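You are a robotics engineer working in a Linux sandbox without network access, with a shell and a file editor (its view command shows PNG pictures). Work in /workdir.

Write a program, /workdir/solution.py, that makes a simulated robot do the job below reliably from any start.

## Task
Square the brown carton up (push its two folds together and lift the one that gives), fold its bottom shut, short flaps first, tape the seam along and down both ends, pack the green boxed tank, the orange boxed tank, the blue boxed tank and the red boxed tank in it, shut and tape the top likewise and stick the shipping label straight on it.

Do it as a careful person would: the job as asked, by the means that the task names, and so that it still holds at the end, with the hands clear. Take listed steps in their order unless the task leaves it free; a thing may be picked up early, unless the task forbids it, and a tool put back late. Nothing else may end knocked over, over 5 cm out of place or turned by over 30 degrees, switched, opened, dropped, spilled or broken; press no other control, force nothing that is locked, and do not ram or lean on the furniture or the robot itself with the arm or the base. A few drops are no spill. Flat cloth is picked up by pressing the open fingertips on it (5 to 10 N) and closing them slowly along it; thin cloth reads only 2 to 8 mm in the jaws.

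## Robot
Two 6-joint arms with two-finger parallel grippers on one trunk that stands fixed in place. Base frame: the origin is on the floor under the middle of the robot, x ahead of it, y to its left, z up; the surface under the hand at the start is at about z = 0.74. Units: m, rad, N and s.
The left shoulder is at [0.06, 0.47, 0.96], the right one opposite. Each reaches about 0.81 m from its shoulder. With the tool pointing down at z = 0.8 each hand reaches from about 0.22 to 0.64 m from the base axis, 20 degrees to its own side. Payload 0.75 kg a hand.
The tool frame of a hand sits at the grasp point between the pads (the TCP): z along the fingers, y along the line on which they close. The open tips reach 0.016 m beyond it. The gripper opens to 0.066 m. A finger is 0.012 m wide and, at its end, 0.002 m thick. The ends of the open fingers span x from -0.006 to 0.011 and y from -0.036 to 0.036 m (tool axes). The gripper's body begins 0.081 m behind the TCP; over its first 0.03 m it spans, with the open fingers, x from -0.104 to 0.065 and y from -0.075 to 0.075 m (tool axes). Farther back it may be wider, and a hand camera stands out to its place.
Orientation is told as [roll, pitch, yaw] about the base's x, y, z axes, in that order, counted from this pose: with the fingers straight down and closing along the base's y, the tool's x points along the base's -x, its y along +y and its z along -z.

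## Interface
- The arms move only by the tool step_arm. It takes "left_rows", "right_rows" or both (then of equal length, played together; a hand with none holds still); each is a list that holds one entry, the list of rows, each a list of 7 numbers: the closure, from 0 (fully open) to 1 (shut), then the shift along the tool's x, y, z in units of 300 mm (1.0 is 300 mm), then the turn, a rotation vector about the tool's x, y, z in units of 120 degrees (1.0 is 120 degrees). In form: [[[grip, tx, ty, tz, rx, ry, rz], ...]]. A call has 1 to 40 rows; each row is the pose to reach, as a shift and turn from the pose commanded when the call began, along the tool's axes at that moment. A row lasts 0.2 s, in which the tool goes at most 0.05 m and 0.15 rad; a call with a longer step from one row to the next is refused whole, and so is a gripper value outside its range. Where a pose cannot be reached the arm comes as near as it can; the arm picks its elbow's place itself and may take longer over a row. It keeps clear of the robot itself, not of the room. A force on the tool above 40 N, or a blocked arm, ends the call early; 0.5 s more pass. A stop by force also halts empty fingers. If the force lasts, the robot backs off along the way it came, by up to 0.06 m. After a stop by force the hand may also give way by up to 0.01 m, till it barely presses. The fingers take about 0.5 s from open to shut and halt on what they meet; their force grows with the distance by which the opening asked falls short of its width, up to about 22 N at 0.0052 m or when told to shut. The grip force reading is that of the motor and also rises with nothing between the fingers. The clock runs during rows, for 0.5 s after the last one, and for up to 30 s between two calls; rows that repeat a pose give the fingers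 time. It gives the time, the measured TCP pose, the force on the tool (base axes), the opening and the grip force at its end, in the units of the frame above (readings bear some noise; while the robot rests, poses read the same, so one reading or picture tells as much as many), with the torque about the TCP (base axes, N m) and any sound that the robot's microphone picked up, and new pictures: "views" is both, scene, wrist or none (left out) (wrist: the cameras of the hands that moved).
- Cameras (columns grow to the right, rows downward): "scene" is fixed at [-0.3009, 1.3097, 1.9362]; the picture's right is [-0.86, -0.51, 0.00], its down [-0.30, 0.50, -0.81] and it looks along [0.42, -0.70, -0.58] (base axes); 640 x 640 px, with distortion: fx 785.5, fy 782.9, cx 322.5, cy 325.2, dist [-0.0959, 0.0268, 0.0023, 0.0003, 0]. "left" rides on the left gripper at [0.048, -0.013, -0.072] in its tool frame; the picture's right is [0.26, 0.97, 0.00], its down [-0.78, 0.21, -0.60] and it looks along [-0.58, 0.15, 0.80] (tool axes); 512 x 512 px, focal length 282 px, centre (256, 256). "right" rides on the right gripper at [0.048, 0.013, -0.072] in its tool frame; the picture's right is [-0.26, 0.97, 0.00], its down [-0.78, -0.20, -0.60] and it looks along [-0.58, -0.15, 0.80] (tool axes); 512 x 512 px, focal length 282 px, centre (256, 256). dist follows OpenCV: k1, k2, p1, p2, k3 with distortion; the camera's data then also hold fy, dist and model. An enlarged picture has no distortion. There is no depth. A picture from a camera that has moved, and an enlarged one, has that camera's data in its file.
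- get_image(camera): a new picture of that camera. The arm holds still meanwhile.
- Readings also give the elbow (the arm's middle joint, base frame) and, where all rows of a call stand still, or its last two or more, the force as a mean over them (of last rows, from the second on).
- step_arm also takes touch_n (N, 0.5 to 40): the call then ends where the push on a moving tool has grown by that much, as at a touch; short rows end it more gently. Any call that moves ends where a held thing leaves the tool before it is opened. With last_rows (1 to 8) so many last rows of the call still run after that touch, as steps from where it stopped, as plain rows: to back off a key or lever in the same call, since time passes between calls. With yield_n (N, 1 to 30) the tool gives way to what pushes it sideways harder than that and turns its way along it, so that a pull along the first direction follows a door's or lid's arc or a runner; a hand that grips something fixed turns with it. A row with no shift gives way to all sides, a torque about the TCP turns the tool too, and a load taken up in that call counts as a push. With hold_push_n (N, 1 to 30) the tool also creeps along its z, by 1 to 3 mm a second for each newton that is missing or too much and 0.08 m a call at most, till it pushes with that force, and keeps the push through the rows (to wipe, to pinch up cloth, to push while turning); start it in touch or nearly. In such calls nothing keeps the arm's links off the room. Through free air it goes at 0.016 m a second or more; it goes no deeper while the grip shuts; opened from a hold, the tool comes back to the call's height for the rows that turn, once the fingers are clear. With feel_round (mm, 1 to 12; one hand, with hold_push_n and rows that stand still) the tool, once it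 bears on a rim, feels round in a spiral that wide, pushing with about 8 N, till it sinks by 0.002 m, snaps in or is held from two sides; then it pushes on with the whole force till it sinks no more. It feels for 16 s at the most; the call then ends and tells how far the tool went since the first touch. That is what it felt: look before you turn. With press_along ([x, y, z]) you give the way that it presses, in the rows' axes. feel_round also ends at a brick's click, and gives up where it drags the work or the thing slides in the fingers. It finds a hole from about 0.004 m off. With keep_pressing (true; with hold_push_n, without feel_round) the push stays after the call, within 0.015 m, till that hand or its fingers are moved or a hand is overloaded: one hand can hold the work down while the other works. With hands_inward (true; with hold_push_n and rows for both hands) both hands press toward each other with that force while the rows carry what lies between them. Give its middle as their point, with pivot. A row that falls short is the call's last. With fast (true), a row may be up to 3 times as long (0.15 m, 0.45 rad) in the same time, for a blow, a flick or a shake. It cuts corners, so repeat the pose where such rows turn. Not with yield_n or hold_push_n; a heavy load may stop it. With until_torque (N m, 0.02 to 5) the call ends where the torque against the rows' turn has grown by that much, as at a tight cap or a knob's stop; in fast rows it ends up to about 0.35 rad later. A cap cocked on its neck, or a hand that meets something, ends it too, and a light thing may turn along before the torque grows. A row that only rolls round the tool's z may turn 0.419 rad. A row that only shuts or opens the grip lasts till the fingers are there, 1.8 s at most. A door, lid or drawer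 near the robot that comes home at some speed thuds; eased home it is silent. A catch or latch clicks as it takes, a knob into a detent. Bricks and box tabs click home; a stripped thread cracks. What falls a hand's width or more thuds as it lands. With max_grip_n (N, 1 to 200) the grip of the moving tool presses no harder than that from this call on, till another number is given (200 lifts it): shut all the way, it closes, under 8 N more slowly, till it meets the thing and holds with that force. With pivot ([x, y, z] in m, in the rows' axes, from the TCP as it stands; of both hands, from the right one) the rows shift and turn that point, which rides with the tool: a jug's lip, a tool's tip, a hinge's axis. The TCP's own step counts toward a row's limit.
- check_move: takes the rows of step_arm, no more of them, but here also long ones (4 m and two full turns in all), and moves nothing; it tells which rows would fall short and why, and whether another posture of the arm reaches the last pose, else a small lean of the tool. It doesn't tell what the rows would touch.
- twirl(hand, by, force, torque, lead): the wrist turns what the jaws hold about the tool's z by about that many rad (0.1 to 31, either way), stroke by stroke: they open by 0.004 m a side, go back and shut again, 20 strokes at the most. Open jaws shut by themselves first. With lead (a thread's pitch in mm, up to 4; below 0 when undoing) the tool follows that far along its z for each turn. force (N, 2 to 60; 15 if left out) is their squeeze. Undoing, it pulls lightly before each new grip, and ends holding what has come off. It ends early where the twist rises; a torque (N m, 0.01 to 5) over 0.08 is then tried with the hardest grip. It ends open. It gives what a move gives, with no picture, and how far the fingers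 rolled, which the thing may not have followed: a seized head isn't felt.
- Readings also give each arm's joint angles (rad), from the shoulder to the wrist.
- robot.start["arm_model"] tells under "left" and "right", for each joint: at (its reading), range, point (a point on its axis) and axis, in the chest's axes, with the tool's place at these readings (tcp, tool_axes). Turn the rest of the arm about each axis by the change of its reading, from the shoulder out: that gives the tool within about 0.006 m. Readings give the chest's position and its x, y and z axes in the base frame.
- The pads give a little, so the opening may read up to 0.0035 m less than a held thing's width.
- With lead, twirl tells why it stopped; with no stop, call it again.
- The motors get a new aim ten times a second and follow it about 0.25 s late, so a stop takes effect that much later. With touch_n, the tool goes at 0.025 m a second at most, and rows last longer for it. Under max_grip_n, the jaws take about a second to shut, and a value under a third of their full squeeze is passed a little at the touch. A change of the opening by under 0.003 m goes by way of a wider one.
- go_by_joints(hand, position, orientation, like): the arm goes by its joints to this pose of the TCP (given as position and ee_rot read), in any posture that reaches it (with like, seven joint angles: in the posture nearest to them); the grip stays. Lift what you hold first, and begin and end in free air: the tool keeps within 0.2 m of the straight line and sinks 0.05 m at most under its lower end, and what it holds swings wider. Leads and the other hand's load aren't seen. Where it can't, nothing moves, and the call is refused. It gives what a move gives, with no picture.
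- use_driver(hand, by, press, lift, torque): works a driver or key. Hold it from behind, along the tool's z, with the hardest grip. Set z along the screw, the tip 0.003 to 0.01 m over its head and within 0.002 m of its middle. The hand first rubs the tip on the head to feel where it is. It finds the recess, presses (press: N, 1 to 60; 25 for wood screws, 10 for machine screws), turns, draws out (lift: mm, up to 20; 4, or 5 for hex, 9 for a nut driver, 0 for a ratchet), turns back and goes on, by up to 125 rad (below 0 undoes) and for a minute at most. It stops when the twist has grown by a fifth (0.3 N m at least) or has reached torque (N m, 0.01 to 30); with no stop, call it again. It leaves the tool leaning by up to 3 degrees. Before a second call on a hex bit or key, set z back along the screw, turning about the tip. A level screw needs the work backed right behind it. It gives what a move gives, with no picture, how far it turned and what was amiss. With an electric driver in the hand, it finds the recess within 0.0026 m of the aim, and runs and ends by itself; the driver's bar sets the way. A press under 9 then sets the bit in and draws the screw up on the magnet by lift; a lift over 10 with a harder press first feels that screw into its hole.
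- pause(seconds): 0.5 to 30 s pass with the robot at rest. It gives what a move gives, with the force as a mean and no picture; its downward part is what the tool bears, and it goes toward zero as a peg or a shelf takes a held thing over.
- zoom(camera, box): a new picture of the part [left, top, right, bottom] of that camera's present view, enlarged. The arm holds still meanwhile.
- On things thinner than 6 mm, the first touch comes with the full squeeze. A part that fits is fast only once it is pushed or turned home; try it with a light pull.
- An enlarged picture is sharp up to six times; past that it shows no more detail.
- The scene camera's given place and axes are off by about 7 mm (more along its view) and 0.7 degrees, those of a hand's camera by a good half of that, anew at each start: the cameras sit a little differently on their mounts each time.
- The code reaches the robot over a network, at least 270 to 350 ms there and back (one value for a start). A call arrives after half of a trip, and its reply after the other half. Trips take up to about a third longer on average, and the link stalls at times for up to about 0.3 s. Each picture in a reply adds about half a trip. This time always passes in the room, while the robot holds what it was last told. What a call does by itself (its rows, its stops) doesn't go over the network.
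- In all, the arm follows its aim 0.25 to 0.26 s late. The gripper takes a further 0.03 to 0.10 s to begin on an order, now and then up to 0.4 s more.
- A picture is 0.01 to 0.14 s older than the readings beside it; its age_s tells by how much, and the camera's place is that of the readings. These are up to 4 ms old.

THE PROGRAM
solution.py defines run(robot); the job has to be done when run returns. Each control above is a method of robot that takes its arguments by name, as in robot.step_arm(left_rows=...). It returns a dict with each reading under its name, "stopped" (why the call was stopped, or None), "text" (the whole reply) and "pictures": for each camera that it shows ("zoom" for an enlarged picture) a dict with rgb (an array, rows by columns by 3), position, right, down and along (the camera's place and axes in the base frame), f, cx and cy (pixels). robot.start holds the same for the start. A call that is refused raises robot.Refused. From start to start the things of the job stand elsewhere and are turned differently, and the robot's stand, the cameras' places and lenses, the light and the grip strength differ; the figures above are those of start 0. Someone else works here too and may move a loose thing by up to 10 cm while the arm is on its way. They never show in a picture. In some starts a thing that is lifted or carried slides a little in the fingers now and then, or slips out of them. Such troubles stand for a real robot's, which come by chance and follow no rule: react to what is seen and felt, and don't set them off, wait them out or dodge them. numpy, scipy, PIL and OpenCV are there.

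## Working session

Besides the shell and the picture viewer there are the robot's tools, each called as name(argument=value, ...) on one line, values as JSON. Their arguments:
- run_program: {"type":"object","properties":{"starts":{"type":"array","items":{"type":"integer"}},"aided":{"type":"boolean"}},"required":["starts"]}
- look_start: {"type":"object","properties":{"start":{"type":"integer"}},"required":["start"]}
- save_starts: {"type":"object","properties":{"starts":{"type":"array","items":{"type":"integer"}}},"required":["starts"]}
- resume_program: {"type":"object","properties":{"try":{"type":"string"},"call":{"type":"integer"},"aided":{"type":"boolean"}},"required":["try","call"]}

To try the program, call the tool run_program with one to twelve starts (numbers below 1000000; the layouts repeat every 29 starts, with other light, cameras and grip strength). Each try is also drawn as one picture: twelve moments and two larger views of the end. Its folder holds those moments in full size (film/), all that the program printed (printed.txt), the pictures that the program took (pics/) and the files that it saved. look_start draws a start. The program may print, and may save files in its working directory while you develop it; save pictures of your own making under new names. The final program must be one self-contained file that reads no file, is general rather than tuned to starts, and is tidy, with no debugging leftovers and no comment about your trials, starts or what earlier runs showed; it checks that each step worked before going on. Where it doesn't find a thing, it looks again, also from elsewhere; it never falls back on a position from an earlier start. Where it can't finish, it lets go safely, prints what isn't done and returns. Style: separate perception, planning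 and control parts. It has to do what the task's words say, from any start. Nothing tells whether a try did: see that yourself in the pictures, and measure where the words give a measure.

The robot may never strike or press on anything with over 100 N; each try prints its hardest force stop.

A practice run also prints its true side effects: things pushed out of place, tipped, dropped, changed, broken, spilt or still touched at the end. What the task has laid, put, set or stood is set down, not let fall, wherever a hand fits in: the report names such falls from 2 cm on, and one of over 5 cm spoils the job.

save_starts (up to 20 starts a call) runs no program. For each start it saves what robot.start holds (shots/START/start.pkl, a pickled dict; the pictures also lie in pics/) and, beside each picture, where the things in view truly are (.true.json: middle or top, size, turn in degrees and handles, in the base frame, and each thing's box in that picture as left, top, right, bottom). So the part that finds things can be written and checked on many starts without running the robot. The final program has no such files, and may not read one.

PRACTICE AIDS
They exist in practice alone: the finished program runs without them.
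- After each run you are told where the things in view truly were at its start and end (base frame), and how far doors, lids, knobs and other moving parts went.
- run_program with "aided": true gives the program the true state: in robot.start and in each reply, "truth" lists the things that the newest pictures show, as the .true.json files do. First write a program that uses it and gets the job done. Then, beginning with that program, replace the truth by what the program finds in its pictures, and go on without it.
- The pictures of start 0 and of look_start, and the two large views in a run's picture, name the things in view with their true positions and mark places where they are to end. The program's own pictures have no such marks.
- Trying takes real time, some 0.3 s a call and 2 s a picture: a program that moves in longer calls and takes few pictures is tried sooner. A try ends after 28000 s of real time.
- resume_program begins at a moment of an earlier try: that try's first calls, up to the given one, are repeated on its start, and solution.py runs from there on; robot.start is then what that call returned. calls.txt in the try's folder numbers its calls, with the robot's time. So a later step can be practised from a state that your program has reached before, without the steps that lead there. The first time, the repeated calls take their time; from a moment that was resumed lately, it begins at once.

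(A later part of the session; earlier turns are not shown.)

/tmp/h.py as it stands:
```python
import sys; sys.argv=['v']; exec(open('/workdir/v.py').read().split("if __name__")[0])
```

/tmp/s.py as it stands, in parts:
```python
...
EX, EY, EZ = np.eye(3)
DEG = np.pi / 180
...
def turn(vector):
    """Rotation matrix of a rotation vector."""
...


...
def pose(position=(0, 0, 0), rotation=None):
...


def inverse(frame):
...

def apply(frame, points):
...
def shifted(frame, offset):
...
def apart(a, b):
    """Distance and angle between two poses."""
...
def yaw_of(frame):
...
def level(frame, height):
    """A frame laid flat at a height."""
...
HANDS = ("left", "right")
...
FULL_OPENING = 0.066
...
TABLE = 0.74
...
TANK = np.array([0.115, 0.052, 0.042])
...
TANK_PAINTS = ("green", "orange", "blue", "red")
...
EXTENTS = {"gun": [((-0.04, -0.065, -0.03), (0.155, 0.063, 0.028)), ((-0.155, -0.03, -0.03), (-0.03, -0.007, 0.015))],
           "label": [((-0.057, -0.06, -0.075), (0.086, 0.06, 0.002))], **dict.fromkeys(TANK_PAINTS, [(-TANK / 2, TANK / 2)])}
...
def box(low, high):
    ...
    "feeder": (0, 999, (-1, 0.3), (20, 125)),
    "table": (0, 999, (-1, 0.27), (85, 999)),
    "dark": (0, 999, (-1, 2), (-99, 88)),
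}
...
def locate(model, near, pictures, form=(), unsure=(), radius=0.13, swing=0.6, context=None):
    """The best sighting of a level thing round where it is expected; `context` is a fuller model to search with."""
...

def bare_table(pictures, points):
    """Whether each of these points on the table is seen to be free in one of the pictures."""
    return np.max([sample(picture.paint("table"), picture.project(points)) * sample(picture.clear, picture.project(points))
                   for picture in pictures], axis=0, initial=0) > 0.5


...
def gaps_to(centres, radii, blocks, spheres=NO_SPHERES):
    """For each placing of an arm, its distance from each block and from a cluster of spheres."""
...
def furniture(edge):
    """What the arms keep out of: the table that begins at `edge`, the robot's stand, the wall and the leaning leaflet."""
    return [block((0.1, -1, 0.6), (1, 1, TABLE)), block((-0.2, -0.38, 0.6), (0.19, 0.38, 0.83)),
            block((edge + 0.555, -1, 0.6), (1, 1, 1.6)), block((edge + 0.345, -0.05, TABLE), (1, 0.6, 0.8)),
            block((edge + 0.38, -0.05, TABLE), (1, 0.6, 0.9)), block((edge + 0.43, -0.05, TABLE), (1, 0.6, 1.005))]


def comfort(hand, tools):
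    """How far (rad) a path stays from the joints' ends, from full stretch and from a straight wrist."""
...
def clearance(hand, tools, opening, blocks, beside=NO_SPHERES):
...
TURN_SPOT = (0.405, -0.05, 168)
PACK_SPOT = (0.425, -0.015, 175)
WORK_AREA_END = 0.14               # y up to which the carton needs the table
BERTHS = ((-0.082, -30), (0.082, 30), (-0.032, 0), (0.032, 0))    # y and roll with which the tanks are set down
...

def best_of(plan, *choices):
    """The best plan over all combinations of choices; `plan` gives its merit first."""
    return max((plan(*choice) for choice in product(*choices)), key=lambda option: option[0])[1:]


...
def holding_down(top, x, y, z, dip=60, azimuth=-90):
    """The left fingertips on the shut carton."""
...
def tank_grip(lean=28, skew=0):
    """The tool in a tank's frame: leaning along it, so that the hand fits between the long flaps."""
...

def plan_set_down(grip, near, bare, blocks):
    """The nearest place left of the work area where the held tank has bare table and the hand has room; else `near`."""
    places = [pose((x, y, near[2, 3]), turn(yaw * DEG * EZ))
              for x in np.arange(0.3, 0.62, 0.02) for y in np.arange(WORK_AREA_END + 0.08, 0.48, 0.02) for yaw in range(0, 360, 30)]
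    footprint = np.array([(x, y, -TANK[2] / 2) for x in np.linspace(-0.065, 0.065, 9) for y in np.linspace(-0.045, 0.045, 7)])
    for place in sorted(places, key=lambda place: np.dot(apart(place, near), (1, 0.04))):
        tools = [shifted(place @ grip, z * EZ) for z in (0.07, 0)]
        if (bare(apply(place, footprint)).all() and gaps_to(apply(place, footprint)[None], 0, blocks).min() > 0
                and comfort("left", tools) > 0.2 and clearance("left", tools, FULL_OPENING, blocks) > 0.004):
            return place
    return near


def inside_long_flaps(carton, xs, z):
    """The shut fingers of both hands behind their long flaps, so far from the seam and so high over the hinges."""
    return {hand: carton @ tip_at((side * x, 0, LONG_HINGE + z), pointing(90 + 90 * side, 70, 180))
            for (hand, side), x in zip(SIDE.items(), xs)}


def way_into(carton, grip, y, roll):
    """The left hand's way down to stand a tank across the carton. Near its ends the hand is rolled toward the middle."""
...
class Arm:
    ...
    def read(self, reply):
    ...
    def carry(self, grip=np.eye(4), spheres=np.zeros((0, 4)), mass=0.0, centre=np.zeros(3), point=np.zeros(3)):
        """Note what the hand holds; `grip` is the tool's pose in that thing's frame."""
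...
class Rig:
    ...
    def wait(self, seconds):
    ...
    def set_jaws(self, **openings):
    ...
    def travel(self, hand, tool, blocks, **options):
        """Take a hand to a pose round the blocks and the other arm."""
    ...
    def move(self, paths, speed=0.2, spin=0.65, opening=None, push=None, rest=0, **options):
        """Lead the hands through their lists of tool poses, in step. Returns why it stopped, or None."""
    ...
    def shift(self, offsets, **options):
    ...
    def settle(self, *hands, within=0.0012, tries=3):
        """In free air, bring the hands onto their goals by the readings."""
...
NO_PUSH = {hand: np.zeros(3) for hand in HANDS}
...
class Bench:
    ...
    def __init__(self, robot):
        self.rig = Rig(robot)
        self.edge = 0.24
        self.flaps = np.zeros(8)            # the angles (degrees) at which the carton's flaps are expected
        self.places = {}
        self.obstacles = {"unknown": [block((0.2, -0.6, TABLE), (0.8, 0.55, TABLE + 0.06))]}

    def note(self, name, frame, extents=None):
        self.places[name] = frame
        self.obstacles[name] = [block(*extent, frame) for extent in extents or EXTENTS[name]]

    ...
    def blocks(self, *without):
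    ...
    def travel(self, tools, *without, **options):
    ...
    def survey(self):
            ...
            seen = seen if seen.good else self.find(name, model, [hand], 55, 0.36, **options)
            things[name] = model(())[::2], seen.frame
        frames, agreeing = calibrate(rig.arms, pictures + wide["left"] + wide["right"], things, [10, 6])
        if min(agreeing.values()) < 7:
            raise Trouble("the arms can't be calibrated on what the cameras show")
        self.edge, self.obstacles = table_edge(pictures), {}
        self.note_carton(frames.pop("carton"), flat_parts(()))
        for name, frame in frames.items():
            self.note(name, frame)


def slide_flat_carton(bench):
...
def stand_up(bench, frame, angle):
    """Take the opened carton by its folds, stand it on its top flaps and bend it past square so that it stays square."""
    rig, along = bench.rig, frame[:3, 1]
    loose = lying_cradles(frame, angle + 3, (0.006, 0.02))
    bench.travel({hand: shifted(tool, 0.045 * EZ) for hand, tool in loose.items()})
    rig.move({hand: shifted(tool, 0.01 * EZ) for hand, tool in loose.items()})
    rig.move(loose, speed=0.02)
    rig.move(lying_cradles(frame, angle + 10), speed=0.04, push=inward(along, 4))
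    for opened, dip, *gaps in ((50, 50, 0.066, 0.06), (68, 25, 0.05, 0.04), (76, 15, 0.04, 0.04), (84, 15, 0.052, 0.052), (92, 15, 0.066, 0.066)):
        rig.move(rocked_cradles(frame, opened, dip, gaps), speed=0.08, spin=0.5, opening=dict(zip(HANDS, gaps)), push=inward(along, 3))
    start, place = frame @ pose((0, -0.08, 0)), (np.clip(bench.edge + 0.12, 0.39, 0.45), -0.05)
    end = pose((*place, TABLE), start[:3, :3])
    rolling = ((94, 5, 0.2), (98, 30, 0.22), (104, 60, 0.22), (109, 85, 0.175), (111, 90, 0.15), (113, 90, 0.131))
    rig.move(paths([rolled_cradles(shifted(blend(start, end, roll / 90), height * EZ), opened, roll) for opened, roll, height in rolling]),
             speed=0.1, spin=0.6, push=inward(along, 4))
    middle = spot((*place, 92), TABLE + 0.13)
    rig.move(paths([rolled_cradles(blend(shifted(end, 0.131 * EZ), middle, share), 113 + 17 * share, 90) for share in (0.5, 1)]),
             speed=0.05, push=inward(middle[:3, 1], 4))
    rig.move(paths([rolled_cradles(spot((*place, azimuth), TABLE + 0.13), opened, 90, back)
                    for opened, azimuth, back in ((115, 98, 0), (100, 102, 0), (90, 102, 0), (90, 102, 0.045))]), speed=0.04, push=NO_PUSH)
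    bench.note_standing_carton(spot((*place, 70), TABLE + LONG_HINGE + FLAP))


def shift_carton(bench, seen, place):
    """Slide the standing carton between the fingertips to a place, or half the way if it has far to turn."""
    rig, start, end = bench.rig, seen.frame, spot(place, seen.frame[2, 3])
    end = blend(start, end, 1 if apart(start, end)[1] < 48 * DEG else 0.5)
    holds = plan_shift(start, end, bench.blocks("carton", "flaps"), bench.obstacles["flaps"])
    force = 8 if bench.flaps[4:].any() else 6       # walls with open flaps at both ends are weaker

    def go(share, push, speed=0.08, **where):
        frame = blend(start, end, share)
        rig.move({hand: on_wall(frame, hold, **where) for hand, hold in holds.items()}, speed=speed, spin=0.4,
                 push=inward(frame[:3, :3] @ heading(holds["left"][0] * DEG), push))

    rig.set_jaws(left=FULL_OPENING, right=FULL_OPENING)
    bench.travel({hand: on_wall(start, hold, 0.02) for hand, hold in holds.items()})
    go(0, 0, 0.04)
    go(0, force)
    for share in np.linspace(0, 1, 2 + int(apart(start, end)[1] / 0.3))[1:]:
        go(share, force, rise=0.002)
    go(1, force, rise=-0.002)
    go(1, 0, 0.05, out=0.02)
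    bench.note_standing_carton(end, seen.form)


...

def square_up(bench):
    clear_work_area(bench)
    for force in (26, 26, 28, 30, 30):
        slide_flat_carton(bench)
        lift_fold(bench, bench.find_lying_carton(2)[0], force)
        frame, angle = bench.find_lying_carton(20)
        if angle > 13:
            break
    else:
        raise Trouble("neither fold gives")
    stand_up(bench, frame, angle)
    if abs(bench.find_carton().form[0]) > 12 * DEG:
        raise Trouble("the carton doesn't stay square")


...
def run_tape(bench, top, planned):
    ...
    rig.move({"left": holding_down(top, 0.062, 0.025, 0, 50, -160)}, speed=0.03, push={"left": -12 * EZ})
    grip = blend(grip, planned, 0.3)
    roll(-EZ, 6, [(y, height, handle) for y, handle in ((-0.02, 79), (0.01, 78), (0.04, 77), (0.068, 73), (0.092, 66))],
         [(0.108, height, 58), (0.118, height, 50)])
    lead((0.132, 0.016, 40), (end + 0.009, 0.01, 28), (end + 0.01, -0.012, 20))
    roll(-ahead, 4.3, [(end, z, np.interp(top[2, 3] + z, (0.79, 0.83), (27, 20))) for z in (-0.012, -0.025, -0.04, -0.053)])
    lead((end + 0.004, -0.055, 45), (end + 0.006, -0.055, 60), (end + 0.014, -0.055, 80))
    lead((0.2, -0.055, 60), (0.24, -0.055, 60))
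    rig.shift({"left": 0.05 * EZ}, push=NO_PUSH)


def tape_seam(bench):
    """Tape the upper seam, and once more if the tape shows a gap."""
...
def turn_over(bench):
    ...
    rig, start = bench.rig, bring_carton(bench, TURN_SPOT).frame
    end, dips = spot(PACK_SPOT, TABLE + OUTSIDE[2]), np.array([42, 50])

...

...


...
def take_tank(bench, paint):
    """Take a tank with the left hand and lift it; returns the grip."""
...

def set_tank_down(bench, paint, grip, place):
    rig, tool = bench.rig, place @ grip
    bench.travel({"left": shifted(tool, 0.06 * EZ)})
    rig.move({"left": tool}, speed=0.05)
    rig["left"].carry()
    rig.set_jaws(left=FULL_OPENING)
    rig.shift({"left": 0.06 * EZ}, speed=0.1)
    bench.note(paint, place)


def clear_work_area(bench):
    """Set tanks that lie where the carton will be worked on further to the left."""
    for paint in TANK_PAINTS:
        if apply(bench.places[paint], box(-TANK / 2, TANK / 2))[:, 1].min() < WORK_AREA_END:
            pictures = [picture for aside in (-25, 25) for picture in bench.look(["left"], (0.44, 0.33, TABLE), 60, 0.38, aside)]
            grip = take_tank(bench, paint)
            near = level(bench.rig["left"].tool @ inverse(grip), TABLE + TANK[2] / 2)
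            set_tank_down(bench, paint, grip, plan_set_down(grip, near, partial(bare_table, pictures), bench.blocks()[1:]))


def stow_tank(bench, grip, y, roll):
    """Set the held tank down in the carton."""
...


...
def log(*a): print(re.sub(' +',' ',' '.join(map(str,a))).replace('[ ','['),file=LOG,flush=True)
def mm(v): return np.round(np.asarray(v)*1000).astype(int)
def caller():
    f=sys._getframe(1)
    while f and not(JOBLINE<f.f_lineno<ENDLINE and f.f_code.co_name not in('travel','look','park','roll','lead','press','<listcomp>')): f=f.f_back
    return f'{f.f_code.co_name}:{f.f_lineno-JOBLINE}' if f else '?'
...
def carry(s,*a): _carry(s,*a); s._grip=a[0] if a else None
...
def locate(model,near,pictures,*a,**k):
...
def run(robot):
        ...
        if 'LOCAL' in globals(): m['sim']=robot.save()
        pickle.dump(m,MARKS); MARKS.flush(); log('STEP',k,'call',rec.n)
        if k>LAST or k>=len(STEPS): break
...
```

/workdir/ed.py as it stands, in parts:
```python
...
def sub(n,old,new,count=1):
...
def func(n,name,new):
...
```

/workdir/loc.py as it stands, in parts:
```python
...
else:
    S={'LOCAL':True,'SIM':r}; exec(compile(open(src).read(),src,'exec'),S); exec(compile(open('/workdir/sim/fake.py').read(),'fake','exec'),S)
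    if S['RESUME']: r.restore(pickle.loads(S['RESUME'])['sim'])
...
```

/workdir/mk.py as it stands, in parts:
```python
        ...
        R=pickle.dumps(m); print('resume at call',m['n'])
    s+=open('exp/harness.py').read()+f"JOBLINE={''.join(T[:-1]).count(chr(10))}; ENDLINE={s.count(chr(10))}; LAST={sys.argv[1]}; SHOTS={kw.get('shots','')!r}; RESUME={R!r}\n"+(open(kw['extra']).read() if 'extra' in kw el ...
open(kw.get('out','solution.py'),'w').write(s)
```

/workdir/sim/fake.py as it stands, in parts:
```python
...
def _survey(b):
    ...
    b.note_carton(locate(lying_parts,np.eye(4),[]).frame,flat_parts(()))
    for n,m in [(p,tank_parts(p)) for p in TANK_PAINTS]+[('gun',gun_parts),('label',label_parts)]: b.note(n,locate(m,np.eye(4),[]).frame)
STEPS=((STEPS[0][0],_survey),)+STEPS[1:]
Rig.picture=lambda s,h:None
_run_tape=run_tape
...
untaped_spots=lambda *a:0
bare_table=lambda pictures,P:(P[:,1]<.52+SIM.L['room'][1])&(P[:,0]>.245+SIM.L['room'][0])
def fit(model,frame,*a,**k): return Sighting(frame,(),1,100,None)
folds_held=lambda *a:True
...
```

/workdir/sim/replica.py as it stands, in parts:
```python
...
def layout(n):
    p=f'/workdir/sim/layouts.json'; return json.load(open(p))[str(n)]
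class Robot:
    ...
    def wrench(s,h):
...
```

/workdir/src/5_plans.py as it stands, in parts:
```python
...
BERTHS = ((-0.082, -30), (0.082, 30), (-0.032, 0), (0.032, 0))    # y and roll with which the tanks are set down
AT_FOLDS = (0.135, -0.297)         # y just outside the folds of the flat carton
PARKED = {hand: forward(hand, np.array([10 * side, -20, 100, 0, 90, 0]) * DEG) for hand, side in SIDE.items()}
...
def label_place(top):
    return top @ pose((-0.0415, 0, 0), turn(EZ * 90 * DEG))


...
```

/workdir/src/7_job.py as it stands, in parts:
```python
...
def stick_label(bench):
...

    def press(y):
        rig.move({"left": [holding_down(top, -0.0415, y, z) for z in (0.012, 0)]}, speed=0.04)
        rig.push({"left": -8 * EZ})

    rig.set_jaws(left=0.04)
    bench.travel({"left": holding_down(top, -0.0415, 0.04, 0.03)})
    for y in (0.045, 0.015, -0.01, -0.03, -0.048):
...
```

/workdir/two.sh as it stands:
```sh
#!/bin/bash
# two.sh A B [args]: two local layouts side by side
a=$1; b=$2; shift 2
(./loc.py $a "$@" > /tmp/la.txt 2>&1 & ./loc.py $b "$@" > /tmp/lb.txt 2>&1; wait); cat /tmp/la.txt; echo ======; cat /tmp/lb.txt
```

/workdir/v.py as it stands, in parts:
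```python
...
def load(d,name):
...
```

```bash
cd /workdir && cat > /tmp/e4.py <<'E'
from ed import *
func(3,'bare_table','')
sub(3,'''    "table": (0, 999, (-1, 0.27), (85, 999)),\n''','')
func(5,'plan_set_down','''def plan_stacking(lower, grip):
    """The place of the held tank on top of another."""
    places = [lower @ pose(TANK[2] * EZ, turn(half * np.pi * EZ)) for half in (0, 1)]
    return max(places, key=lambda place: comfort("left", [shifted(place @ grip, z * EZ) for z in (0.05, 0)]))
''')
func(7,'set_tank_down','''def set_tank_down(bench, paint, grip, place):
    rig, tool = bench.rig, place @ grip
    bench.travel({"left": shifted(tool, 0.05 * EZ)})
    rig.move({"left": shifted(tool, 0.012 * EZ)}, speed=0.08)
    rig.settle("left")
    rig.move({"left": tool}, speed=0.03)
    rig["left"].carry()
    rig.set_jaws(left=FULL_OPENING)
    rig.shift({"left": 0.05 * EZ}, speed=0.1)
    bench.note(paint, place)
''')
func(7,'clear_work_area','''def clear_work_area(bench):
    """Stack tanks that lie where the carton will be worked on onto those that are packed after them."""
    for upper, lower in zip(TANK_PAINTS[::2], TANK_PAINTS[1::2]):
        reach = [apply(bench.places[paint], box(-TANK / 2, TANK / 2))[:, 1].min() for paint in (upper, lower)]
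        if reach[0] < min(WORK_AREA_END, reach[1]):
            grip = take_tank(bench, upper)
            set_tank_down(bench, upper, grip, plan_stacking(bench.places[lower], grip))
''')
sub(5,'WORK_AREA_END = 0.14 ','WORK_AREA_END = 0.13 ')
sub(4,'-0.05, TABLE)','-0.14, TABLE)',0)
sub('sim/fake.py',"bare_table=lambda pictures,P:(P[:,1]<.52+SIM.L['room'][1])&(P[:,0]>.245+SIM.L['room'][0])\n",'')
import json
L=json.load(open('sim/layouts.json'))
L['10']['room']=[0,-.15]
L['18']={"room":[0,-.15],"carton":[[.413,-.104,.742],-71],"label":[[.54,-.617,.815],-83],"gun":[[.453,-.442,.769],-5],
"tanks":{"green":[[.314,.117,.761],139],"orange":[[.35,.261,.761],-52],"blue":[[.487,.116,.761],8],"red":[[.5,.227,.761],-97]},"q":L['1']['q']}
json.dump(L,open('sim/layouts.json','w'))
E
PYTHONPATH=. python3 /tmp/e4.py; ./mk.py 8 out=/tmp/s.py; time ./two.sh 10 18 q=6
```

```text
STEP 4 call 169 393s | seen 398s [420 -49] 139 [2 90 90 90 90 0 0 0 0] | seen 416s [403 -51] 169 [0 90 90 90 90 0 0 0 0] | STEP 5 call 191 443s | seen 452s [419 -14] 175 [2 0 0 0 0 90 90 90 90] | FAIL 202 Trouble('there is no free way for the left hand') pack:510 take_tank:448 travel:42 travel:1216 483s
TIGHT 303r.s=11 331r.s=11 333r.s=11
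CONTACTS left.finger0~tank.green@16.5-26.0 left.finger1~tank.green@16.5-26.0 tank.green~tank.orange@25.3-134.7 left.finger0~tank.blue@33.9-45.2 left.finger1~tank.blue@33.9-45.2 tank.blue~tank.red@45.2-483.2 left.bracket~tank.blue@63.2-440.3 right.finger1~table@85.8-87.3 left.finger0~table@92.6-116.2 left.finger1~table@95.0-100.1 left.bracket~tank.green@129.0-134.6 carton.front-bottom~right.cam@215.6-222.9 carton~gun.roller@301.2-352.2 carton~gun.plate2@307.2-307.8 carton~gun.roll@355.1-357.0
MOVED carton 65 gun 9 green 595448607 orange 6 blue 143
sim 483s wall 62s
======
seen 164s [378 -70] 73 [0 0 90 0 91 0 0 0 0] | seen 183s [402 -56] 106 [0 0 90 0 91 0 0 0 0] | seen 202s [419 -39] 138 [0 0 90 0 91 0 0 0 0] | STEP 3 call 112 254s | seen 264s [414 -41] 139 [-1 70 90 68 92 0 0 0 0] | FAIL 138 Trouble('the force on the tool passed its limit') tape_seam:389 run_tape:27 run_tape:370 move:1234 play:1270 320s
TIGHT 303r.s=12
CONTACTS left.finger0~tank.green@16.5-26.0 left.finger1~tank.green@16.5-26.0 tank.green~tank.orange@25.3-132.2 left.finger0~tank.blue@34.1-45.6 left.finger1~tank.blue@34.1-45.6 tank.blue~tank.red@44.9-319.8 left.bracket~tank.green@81.8-132.0 left.finger1~table@83.0-84.6 right.finger1~table@83.1-84.6 left.finger0~table@92.0-114.2 carton.front-bottom~right.cam@213.3-220.9 carton~gun.roller@298.4-319.8 carton~gun.plate2@304.4-305.0
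MOVED carton 140 gun 487 green 172567442 blue 120
sim 320s wall 39s
real	1m2.213s
user	1m40.631s
sys	0m0.355s
```

```bash
cd /workdir && cat > /tmp/x.py <<'E'
WORK_AREA_END=-1
_spot=spot
def spot(place,height): return shifted(_spot(place,height),np.array([-0.02,-0.09,0]))
E
cp src/7_job.py /tmp/7_bak.py; PYTHONPATH=. python3 -c "
from ed import *
sub(7,'end = pose((*place, TABLE), start[:3, :3])','end = spot((*place, 90 + yaw_of(start) / DEG), TABLE)')
sub('sim/replica.py','for h in hs)>40:','for h in hs)>40 and (s.wait(.1) or max(np.linalg.norm(s.wrench(h)[:3]) for h in hs)>40):')"; ./mk.py 8 out=/tmp/s.py extra=/tmp/x.py; time ./two.sh 10 18 q=6
```

```text
seen 144s [381 -142] 106 [-1 0 88 0 91 0 0 0 0] | seen 165s [398 -130] 139 [-1 0 88 0 91 0 0 0 0] | STEP 3 call 91 217s | seen 227s [395 -135] 140 [-2 69 90 68 91 0 0 0 0] | q [-46. 55. 28. -36. 79. 65.] [-46. 61. 11. -35. 88. 59.] -1 | FAIL 133 Trouble("the left hand can't reach where it has to go") tape_seam:389 run_tape:27 run_tape:380 shift:1278 move:1231 rows_for:46 rows_for:1136 319s
TIGHT 303r.s=11 371l.far=16 372l.far=18
CONTACTS left.finger0~tank.green@40.6-46.4 left.finger1~tank.blue@40.7-48.9 left.finger1~table@43.2-59.3 right.finger1~table@44.9-47.5 left.finger0~table@53.5-76.2 carton.front-bottom~right.cam@174.9-183.4 carton~gun.roller@261.6-310.7 carton~gun.plate2@268.0-268.1 carton~gun.roll@313.6-315.7
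MOVED carton 181 gun 628 green 18 blue 15
sim 319s wall 43s
======
seen 145s [381 -143] 106 [-1 0 88 0 91 0 0 0 0] | seen 165s [398 -130] 139 [-1 0 88 0 91 0 0 0 0] | STEP 3 call 91 217s | seen 227s [395 -135] 140 [-2 69 90 68 91 0 0 0 0] | q [-46. 55. 28. -36. 79. 65.] [-46. 61. 11. -35. 88. 59.] -1 | FAIL 132 Trouble("the left hand can't reach where it has to go") tape_seam:389 run_tape:27 run_tape:380 shift:1278 move:1231 rows_for:46 rows_for:1136 318s
TIGHT 371l.far=16 372l.far=18
CONTACTS left.finger1~tank.blue@41.2-49.5 left.finger0~tank.green@41.5-49.9 feeder~gun.roller@42.4-240.2 left.finger1~table@45.3-59.6 right.finger1~table@45.5-50.6 left.finger0~table@53.8-76.6 carton.front-bottom~right.cam@175.2-183.8 carton~gun.roller@261.6-309.4 carton~gun.roll@312.4-314.7
MOVED carton 178 gun 606 green 6 blue 11 label 10
sim 318s wall 43s
real	0m43.784s
user	1m25.960s
sys	0m0.271s
```

```bash
cd /workdir && cp /tmp/7_bak.py src/7_job.py && cat > /tmp/e5.py <<'E'
from ed import *
func(5,'plan_stacking','')
func(7,'clear_work_area','')
func(7,'set_tank_down','')
sub(7,'    clear_work_area(bench)\n','')
sub(5,'WORK_AREA_END = 0.13               # y up to which the carton needs the table\n','WORK_AREA = (-0.21, 0.125)         # the span of y that the carton needs at these spots\n')
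sub(5,'''def best_of(''','''def work_offset(places, edge):
    """By how much the spots are shifted to lie between the tape gun and the tanks."""
    ys = {name: apply(places[name], box(*extents[0]))[:, 1] for name, extents in EXTENTS.items()}
    least, most = ys["gun"].max() - WORK_AREA[0], min(ys[paint].min() for paint in TANK_PAINTS) - WORK_AREA[1]
    y = np.clip(np.clip(0, least, most) if least < most else (least + most) / 2, -0.09, 0.03)
    return np.array([min(max(0.4 * y, edge - 0.32), 0), y, 0])


def best_of(''')
sub(7,'''        self.edge = 0.24
''','''        self.edge = 0.24                    # where the table begins
        self.offset = np.zeros(3)           # of the spots at which the carton is worked on
''')
sub(7,'''    def note(self,''','''    def spot(self, place, height):
        return shifted(spot(place, height), self.offset)

    def note(self,''')
sub(7,'''            self.note(name, frame)
''','''            self.note(name, frame)
        self.offset = work_offset(self.places, self.edge)
''')
sub(7,'(np.clip(bench.edge + 0.12, 0.39, 0.45), -0.05)','(np.clip(bench.edge + 0.12, 0.39, 0.45), bench.offset[1] - 0.05)')
sub(7,'seen.frame, spot(place,','seen.frame, bench.spot(place,',0)
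sub(7,'= spot(PACK_SPOT','= bench.spot(PACK_SPOT')
sub(7,'''    rig.shift({"left": 0.05 * EZ}, push=NO_PUSH)


def tape_seam''','''    rig.move({"left": holding_down(top, 0.08, 0.03, 0.03, 50, -160)}, speed=0.1, push=NO_PUSH)


def tape_seam''')
sub('sim/fake.py',"locate(m,np.eye(4),[]).frame)\n","locate(m,np.eye(4),[]).frame)\n    b.offset=work_offset(b.places,b.edge); log('offset',mm(b.offset))\n")
import json
L=json.load(open('sim/layouts.json'))
L['30']={"room":[.05,-.15],"carton":[[.463,-.104,.742],-71],"label":[[.6,-.617,.815],-83],"gun":[[.503,-.462,.769],-5],
"tanks":{"green":[[.364,.107,.761],120],"orange":[[.4,.261,.761],-52],"blue":[[.537,.116,.761],8],"red":[[.55,.227,.761],-97]},"q":L['1']['q']}
json.dump(L,open('sim/layouts.json','w'))
E
PYTHONPATH=. python3 /tmp/e5.py; ./mk.py 8 out=/tmp/s.py; time ./two.sh 10 30 q=4; grep offset /tmp/L10/log.txt /tmp/L30/log.txt
```

```text
seen 409s [384 -100] 175 [2 0 0 0 0 90 90 90 90] | seen 449s [385 -97] 176 [2 -33 0 -35 0 90 90 90 90] | seen 481s [384 -100] 176 [2 -33 0 -35 0 90 90 90 90] | FAIL 196 Trouble('there is no free way for the left hand') pack:493 stow_tank:478 travel:46 travel:1218 481s
TIGHT 307r.s=11 335r.s=11 337r.s=11 481l.q2=1 483l.q2=1 484l.q2=3
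CONTACTS left.finger0~tank.green@40.6-460.2 left.finger1~tank.blue@40.7-48.9 left.finger1~table@43.2-59.3 right.finger1~table@44.9-47.5 left.finger0~table@53.5-76.2 carton.front-bottom~right.cam@175.4-184.1 carton~gun.roller@262.0-308.8 carton~gun.roll@311.7-313.9 left.finger1~tank.green@444.1-460.2 carton~tank.green@459.5-480.5 left.finger1~tank.orange@476.6-480.5 left.finger0~tank.orange@476.6-480.5
MOVED carton 103 gun 21 green 254 orange 59 blue 15
sim 481s wall 63s
======
seen 410s [393 -97] 175 [2 0 0 1 0 90 90 90 90] | seen 451s [394 -94] 176 [2 -33 0 -35 0 90 90 90 90] | seen 479s [393 -96] 176 [2 -32 0 -35 0 90 90 90 90] | FAIL 197 Trouble('there is no free way for the left hand') pack:493 stow_tank:478 travel:46 travel:1218 479s
TIGHT 258l.far=19 259l.far=19 261l.far=13 307r.s=12 335r.s=12 337r.s=12 481l.q2=0 481l.far=19 483l.far=19 483l.q2=0 484l.q2=2
CONTACTS left.finger0~tank.green@42.1-462.7 feeder~gun.roller@46.7-338.3 left.finger1~table@46.7-61.0 right.finger1~table@46.7-49.3 left.finger0~table@55.6-78.4 carton.front-bottom~right.cam@177.8-186.5 carton~gun.roller@264.0-312.2 carton~gun.roll@315.2-317.7 left.finger1~tank.green@445.7-462.7 carton~tank.green@462.7-479.1 left.finger0~tank.orange@475.3-479.1 left.finger1~tank.orange@475.3-479.1
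MOVED carton 117 gun 13 green 255 orange 59 label 9
sim 479s wall 63s
/tmp/L10/log.txt:offset [-34 -85 0]
/tmp/L30/log.txt:offset [-25 -81 0]
real	1m3.637s
user	2m4.923s
sys	0m0.370s
```

```bash
cd /workdir && cat > /tmp/t6.py <<'E'
exec(open('/tmp/h.py').read())
for off in ((0,.03),(0,0),(-.015,-.04),(-.034,-.085),(-.02,-.085),(0,-.085)):
  for az in (175,185,195,205):
    c=spot((.425+off[0],-.015+off[1],az),.7935)
    fl=[inside_long_flaps(c,(x,x),z) for x,z in((.063,.1),(.063,.068),(.122,.055))]
    print(off,az,[round(comfort('left',way_into(c,tank_grip(),*b))/DEG) for b in BERTHS],[round(comfort(h,[f[h] for f in fl])/DEG) for h in HANDS])
E
python3 /tmp/t6.py
```

```text
(0, 0.03) 175 [14, 13, 12, 22] [40, 39]
(0, 0.03) 185 [13, 15, 15, 23] [43, 35]
(0, 0.03) 195 [17, 17, 17, 23] [30, 24]
(0, 0.03) 205 [20, 18, 19, 22] [16, 12]
(0, 0) 175 [14, 1, 4, 18] [35, 43]
(0, 0) 185 [15, 8, 9, 18] [39, 40]
(0, 0) 195 [15, 12, 12, 18] [27, 34]
(0, 0) 205 [15, 14, 14, 18] [13, 22]
(-0.015, -0.04) 175 [8, -10, -8, 12] [26, 46]
(-0.015, -0.04) 185 [9, -3, -1, 13] [34, 47]
(-0.015, -0.04) 195 [9, 4, 4, 12] [21, 43]
(-0.015, -0.04) 205 [9, 8, 8, 12] [8, 38]
(-0.034, -0.085) 175 [-4, -23, -21, 1] [14, 45]
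(-0.034, -0.085) 185 [-2, -16, -15, 1] [22, 46]
(-0.034, -0.085) 195 [-1, -10, -10, 0] [16, 47]
(-0.034, -0.085) 205 [-2, -5, -6, -2] [2, 46]
(-0.02, -0.085) 175 [-10, -28, -26, -3] [9, 46]
(-0.02, -0.085) 185 [-10, -21, -20, -3] [18, 46]
(-0.02, -0.085) 195 [-8, -15, -14, -4] [17, 47]
(-0.02, -0.085) 205 [-10, -10, -10, -6] [3, 44]
(0, -0.085) 175 [-10, -35, -33, -9] [2, 46]
(0, -0.085) 185 [-10, -28, -27, -9] [11, 47]
(0, -0.085) 195 [-10, -22, -21, -9] [17, 45]
(0, -0.085) 205 [-10, -16, -16, -11] [5, 40]
```

```bash
cd /workdir && cat > /tmp/e6.py <<'E'
from ed import *
sub(5,'''def inside_long_flaps(''','''def plan_set_down(grip, start, corner, blocks):
    """A free place for the held tank, out of the work area if possible and within the table's near left corner."""
    places = np.array([pose((x, y, start[2, 3]), rotation) for rotation in (turn(yaw * DEG * EZ) for yaw in range(0, 180, 15))
                       for x in corner[0] + np.arange(0.04, 0.32, 0.01) for y in np.arange(start[1, 3], corner[1], 0.01)])
    footprint = np.array([(x, y, 0, 1) for x in np.linspace(-0.071, 0.071, 9) for y in np.linspace(-0.041, 0.041, 5)])
    points = (places @ footprint.T).transpose(0, 2, 1)[..., :3]
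    low, high = points.min(axis=1), points.max(axis=1)
    free = (gaps_to(points, 0.004, blocks).min(axis=1) > 0) & (low[:, 0] > corner[0] - 0.025) & (high[:, 1] < corner[1] + 0.025)
    cost = np.maximum(WORK_AREA[1] - low[:, 1], 0) + 0.05 * np.linalg.norm(places[:, :3, 3] - start[:3, 3], axis=1)
    for place in places[free][np.argsort(cost[free])[:200]]:
        for turned in sorted((place, place @ pose(rotation=turn(np.pi * EZ))), key=lambda frame: apart(frame, start)[1]):
            tools = [shifted(turned @ grip, z * EZ) for z in (0.07, 0)]
            if comfort("left", tools) > 0.15 and clearance("left", tools, FULL_OPENING, blocks) > 0:
                return turned
    return start


def inside_long_flaps(''')
sub(5,'-0.09, 0.03)','-0.04, 0.03)')
sub(5,'max(0.4 * y, edge - 0.32)','max(0.8 * y, edge - 0.33)')
sub(5,'PACK_SPOT = (0.425, -0.015, 175)','PACK_SPOT = (0.42, -0.015, 184)')
sub(7,'''def stow_tank(''','''def set_tank_down(bench, paint, grip, place):
    rig, tool = bench.rig, place @ grip
    bench.travel({"left": shifted(tool, 0.06 * EZ)})
    rig.settle("left")
    rig.move({"left": tool}, speed=0.05)
    rig["left"].carry()
    rig.set_jaws(left=FULL_OPENING)
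    rig.shift({"left": 0.06 * EZ}, speed=0.1)
    bench.note(paint, place)


def clear_work_area(bench):
    """Set tanks that lie where the carton will be worked on further to the left."""
    corner = bench.edge, bench.places["carton"][1, 3] + 0.45
    for paint in TANK_PAINTS:
        if apply(bench.places[paint], box(-TANK / 2, TANK / 2))[:, 1].min() < WORK_AREA[1] - 0.015:
            grip = take_tank(bench, paint)
            start = level(bench.rig["left"].tool @ inverse(grip), TABLE + TANK[2] / 2)
            set_tank_down(bench, paint, grip, plan_set_down(grip, start, corner, bench.blocks()[1:]))
    bench.offset = work_offset(bench.places, bench.edge)


def stow_tank(''')
sub(7,'        self.offset = work_offset(self.places, self.edge)\n','')
sub(7,'def square_up(bench):\n','def square_up(bench):\n    clear_work_area(bench)\n')
sub('sim/fake.py',"    b.offset=work_offset(b.places,b.edge); log('offset',mm(b.offset))\n","")
sub('exp/harness.py',"log('STEP',k,'call',rec.n)","log('STEP',k,'call',rec.n,*[mm(bench.offset[:2]),mm(bench.edge)]*(k==2))")
E
PYTHONPATH=. python3 /tmp/e6.py; ./mk.py 8 out=/tmp/s.py; time ./two.sh 10 18 q=4; grep 'STEP 2' /tmp/L10/log.txt /tmp/L18/log.txt
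```

```text
STEP 6 call 255 599s | seen 605s [357 -71] 188 [2 -53 1 -33 0 90 90 90 90] | seen 626s [373 -77] 162 [2 -53 1 -33 0 90 90 90 90] | FAIL 277 Trouble('there is no free way for the right hand') shut_top:520 bring_carton:231 find_carton:80 find:67 look:59 travel:46 travel:1235 644s
TIGHT 307r.s=11 335r.s=11 337r.s=11
CONTACTS left.finger0~tank.green@16.5-492.5 left.finger1~tank.green@16.5-492.4 left.finger0~tank.blue@31.9-589.6 left.finger1~tank.blue@31.9-557.4 left.finger1~table@75.7-90.2 right.finger1~table@76.0-78.4 left.finger0~table@84.6-107.0 carton.front-bottom~right.cam@206.8-214.5 carton~gun.roller@292.5-342.2 carton~gun.plate2@298.5-299.0 carton~gun.roll@345.6-346.8 carton.front-top~right.cam@429.3-431.1 carton.back-top~left.rail@473.8-543.6 carton~tank.green@491.6-643.5 left.finger0~tank.orange@508.8-524.4 left.finger1~tank.orange@508.8-589.7 carton~tank.orange@523.6-643.5 carton.back-top~left.cam@533.3-546.2 carton.back-top~left.motor@536.3-543.8 carton~tank.blue@556.4-643.5 left.finger0~tank.red@573.0-588.5 left.finger1~tank.red@573.1-588.5 carton~tank.red@587.8-643.5 tank.blue~tank.green@588.6-589.7 carton.back-top~left.bracket@639.5-640.7
MOVED carton 122 gun 9 green 272 orange 274 blue 225 red 312
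sim 644s wall 88s
======
seen 440s [386 -49] 184 [2 19 0 -10 0 90 90 90 90] | seen 479s [383 -49] 185 [2 -34 0 -34 0 90 90 90 90] | seen 509s [384 -50] 185 [2 -33 0 -34 0 90 90 90 90] | FAIL 230 Trouble("the carton isn't to be seen") pack:515 stow_tank:499 find_carton:80 find:71 551s
TIGHT
CONTACTS left.finger0~tank.green@16.5-488.7 left.finger1~tank.green@16.5-488.5 left.finger0~tank.blue@31.1-550.6 left.finger1~tank.blue@31.1-550.6 left.finger1~table@73.1-87.6 right.finger1~table@73.2-77.2 feeder~gun.roller@73.5-268.5 left.finger0~table@81.9-104.3 carton.front-bottom~right.cam@204.6-212.1 carton~gun.roller@289.9-339.8 carton~gun.plate2@296.1-296.5 carton~gun.roll@342.9-345.1 carton.front-top~right.cam@426.6-428.3 carton~tank.green@487.8-550.6 left.finger1~tank.orange@504.9-520.9 left.finger0~tank.orange@504.9-520.8 carton~tank.orange@520.0-550.6 carton.back-top~left.cam@530.1-531.1 left.finger0~tank.red@537.2-538.4
MOVED carton 143 gun 20 green 209 orange 323 blue 61 red 7
sim 551s wall 69s
/tmp/L10/log.txt:STEP 2 call 61 [-32 -40] 245 134s
/tmp/L18/log.txt:STEP 2 call 60 [-27 -34] 245 132s
real	1m28.163s
user	2m36.028s
sys	0m0.502s
```

```bash
cd /workdir && ./loc.py 10 show t=50,430,474,540 v=180,89,0.6 'c=(.42,.1,.8)' >/dev/null; cp /tmp/m.png /tmp/a.png; ./loc.py 18 show t=50,427,531,538 v=180,89,0.6 'c=(.42,.1,.8)' >/dev/null; python3 -c "
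import cv2,numpy as np
cv2.imwrite('/tmp/m.png',np.vstack([cv2.imread('/tmp/a.png'),cv2.imread('/tmp/m.png')]))"
```

```text
(no output)
```

View /tmp/m.png

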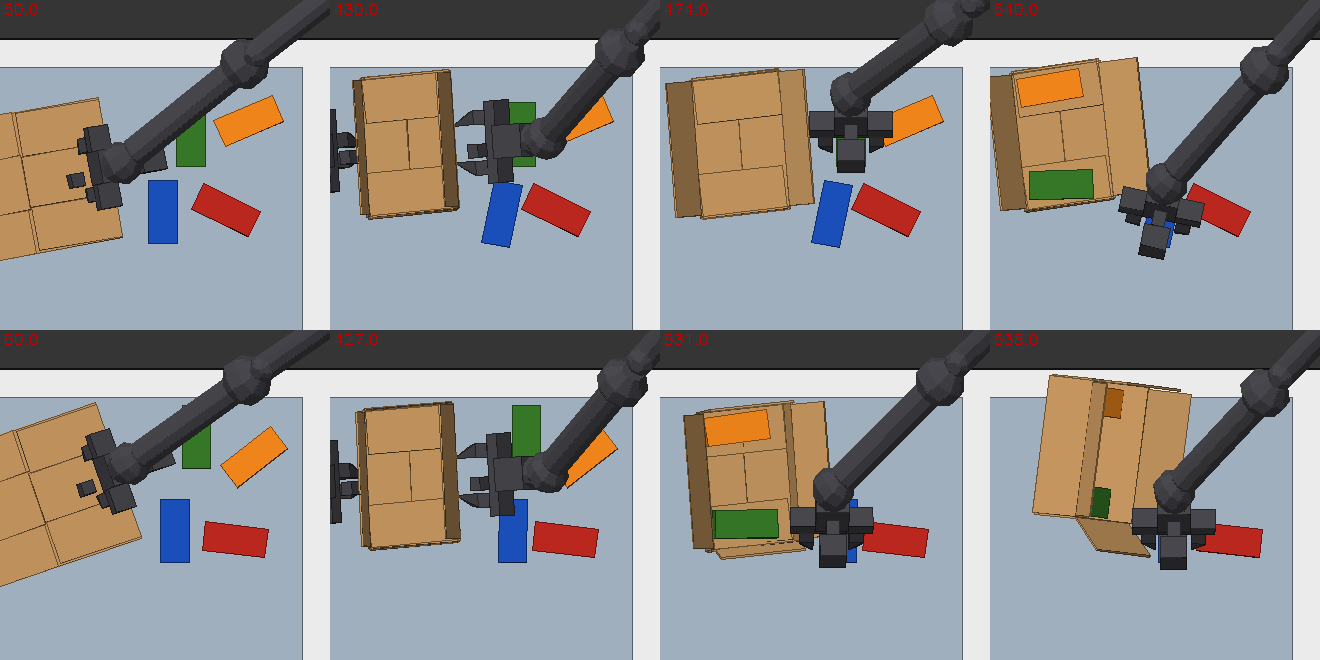

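```bash
cd /workdir && cat > /tmp/e7.py <<'E'
from ed import *
func(5,'work_offset','')
sub(5,'WORK_AREA = (-0.21, 0.125)         # the span of y that the carton needs at these spots\n','NEAREST_TANK = 0.19                # y from which on a tank leaves room for the carton at these spots\n')
sub(5,'PACK_SPOT = (0.42, -0.015, 184)','PACK_SPOT = (0.42, -0.015, 178)')
func(5,'plan_set_down','''def plan_set_down(start, corner, blocks):
    """A free place for a tank, as far left as the table's near left corner allows."""
    places = np.array([pose((x, y, start[2, 3]), rotation) for rotation in (turn(yaw * DEG * EZ) for yaw in range(-120, 60, 15))
                       for x in corner[0] + np.arange(0.04, 0.32, 0.01) for y in np.arange(start[1, 3], corner[1], 0.01)])
    footprint = np.array([(x, y, 0, 1) for x in np.linspace(-0.075, 0.075, 9) for y in np.linspace(-0.046, 0.046, 5)])
    points = (places @ footprint.T).transpose(0, 2, 1)[..., :3]
    low, high = points.min(axis=1), points.max(axis=1)
    free = (gaps_to(points, 0.004, blocks).min(axis=1) > 0) & (low[:, 0] > corner[0]) & (high[:, 1] < corner[1] + 0.025)
    cost = 0.1 * np.linalg.norm(places[:, :3, 3] - start[:3, 3], axis=1) - low[:, 1]
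    for place in places[free][np.argsort(cost[free])[:200]]:
        tools = [shifted(place @ tank_grip(), z * EZ) for z in (0.07, 0)]
        if comfort("left", tools) > 0.2 and clearance("left", tools, FULL_OPENING, blocks) > 0:
            return place
    return start
''')
func(7,'clear_work_area','''def clear_work_area(bench):
    """While a tank lies where the carton will be worked on, set the tanks further to the left, the outer ones first."""
    places = bench.places
    corner = bench.edge, max(apply(places[paint], box(-TANK / 2, TANK / 2))[:, 1].max() for paint in TANK_PAINTS)
    for paint in sorted(TANK_PAINTS, key=lambda paint: -places[paint][1, 3]):
        if min(places[other][1, 3] for other in TANK_PAINTS) < NEAREST_TANK:
            place = plan_set_down(places[paint], corner, bench.blocks(paint)[1:])
            if place[1, 3] > places[paint][1, 3] + 0.02:
                set_tank_down(bench, paint, take_tank(bench, paint), place)
''')
sub(7,"        self.offset = np.zeros(3)           # of the spots at which the carton is worked on\n","")
sub(7,'''    def spot(self, place, height):
        return shifted(spot(place, height), self.offset)

''','')
sub(7,'bench.offset[1] - 0.05','-0.05')
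sub(7,'bench.spot(','spot(',0)
sub('exp/harness.py',"*[mm(bench.offset[:2]),mm(bench.edge)]*(k==2)","*['edge',mm(bench.edge)]*(k==1)")
E
PYTHONPATH=. python3 /tmp/e7.py; grep -n "STEP" v.py | cut -c1-220; ./mk.py 8 out=/tmp/s.py; time ./two.sh 10 18 q=4
```

```text
39:    if cmd=='log': print(tag,*[l.strip().replace('STEP ','S').replace(' call ','@') for l in open(d+'/log.txt')],sep=' | ')
STEP 8 call 366 863s | seen 868s [422 -38] 139 [2 90 90 90 90 90 90 90 90] | seen 939s [420 -40] 140 [2 90 90 90 90 90 90 90 90] | STEP 9 call 401 939s
TIGHT 303r.s=11 331r.s=11 333r.s=11 364r.q2=7 376r.q2=6 377r.q2=8 557l.far=16 558l.far=16
CONTACTS left.finger0~tank.orange@18.7-554.7 left.finger1~tank.orange@18.7-614.0 left.finger0~tank.red@35.9-612.9 left.finger1~tank.red@35.9-612.9 left.finger0~tank.green@53.9-586.6 left.finger1~tank.green@53.9-527.8 left.finger0~tank.blue@69.5-613.9 left.finger1~tank.blue@69.5-586.6 left.finger1~table@114.8-116.4 right.finger1~table@114.9-116.4 left.finger0~table@123.8-146.0 carton.front-bottom~right.cam@245.2-252.8 carton~gun.roller@330.7-824.3 carton~gun.plate2@337.1-826.5 carton~gun.roll@381.4-829.5 carton~tank.green@527.0-939.2 carton~tank.orange@553.9-939.2 tank.blue~tank.green@584.8-585.2 carton~tank.blue@586.6-939.2 tank.orange~tank.red@611.0-611.2 carton~tank.red@612.1-939.2 carton.back-top~left.bracket@637.4-645.1 carton.front-top~right.bracket@637.5-645.0 carton.front~right.rail@894.5-895.1
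MOVED carton 90 gun 14 green 256 orange 239 blue 176 red 267
sim 939s wall 132s
======
STEP 8 call 364 860s | seen 865s [422 -38] 139 [2 90 90 90 90 90 90 90 90] | seen 936s [423 -43] 143 [2 90 90 90 90 90 90 90 90] | STEP 9 call 399 936s
TIGHT 303r.s=12 331r.s=12 333r.s=12 364r.q2=7 376r.q2=6 377r.q2=8 557l.far=16 558l.far=16
CONTACTS left.finger0~tank.orange@16.9-553.0 left.finger1~tank.orange@16.9-611.2 left.finger0~tank.red@34.9-610.0 left.finger1~tank.red@34.9-610.0 left.finger0~tank.green@53.3-582.8 left.finger1~tank.green@53.3-526.2 left.finger0~tank.blue@68.1-582.8 left.finger1~tank.blue@68.1-582.8 left.finger1~table@112.7-114.3 right.finger1~table@112.8-114.3 left.finger0~table@121.8-143.5 carton.front-bottom~right.cam@243.3-250.9 carton~gun.roller@328.3-821.7 carton~gun.plate2@334.6-823.8 carton~gun.roll@378.9-826.9 carton~tank.green@526.2-936.3 carton~tank.orange@552.3-936.3 carton~tank.blue@582.8-936.3 carton~tank.red@609.4-936.3 carton.back-top~left.bracket@634.6-642.3 carton.front-top~right.bracket@634.6-642.1 carton.front~right.rail@891.7-894.2
MOVED carton 63 gun 4 green 292 orange 257 blue 197 red 285
sim 936s wall 134s
real	2m14.774s
user	4m24.309s
sys	0m0.800s
```

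```bash
cd /workdir && cat > /tmp/e8.py <<'E'
from ed import *
sub(5,'pose((-0.0415, 0, 0), turn(EZ * 90 * DEG))','pose((*LABEL_PLACE, 0), turn(EZ * 90 * DEG))')
sub(5,'AT_FOLDS =','LABEL_PLACE = (-0.036, -0.02)      # x and y on the shut carton\nAT_FOLDS =')
sub(7,'holding_down(top, -0.0415, y, z)','holding_down(top, LABEL_PLACE[0], LABEL_PLACE[1] + y, z, 52)')
sub(7,'holding_down(top, -0.0415, 0.04, 0.03)','holding_down(top, LABEL_PLACE[0], LABEL_PLACE[1] + 0.04, 0.03, 52)')
E
PYTHONPATH=. python3 /tmp/e8.py; ./mk.py 8 'shots=stick_label'
```

```text
(no output)
```

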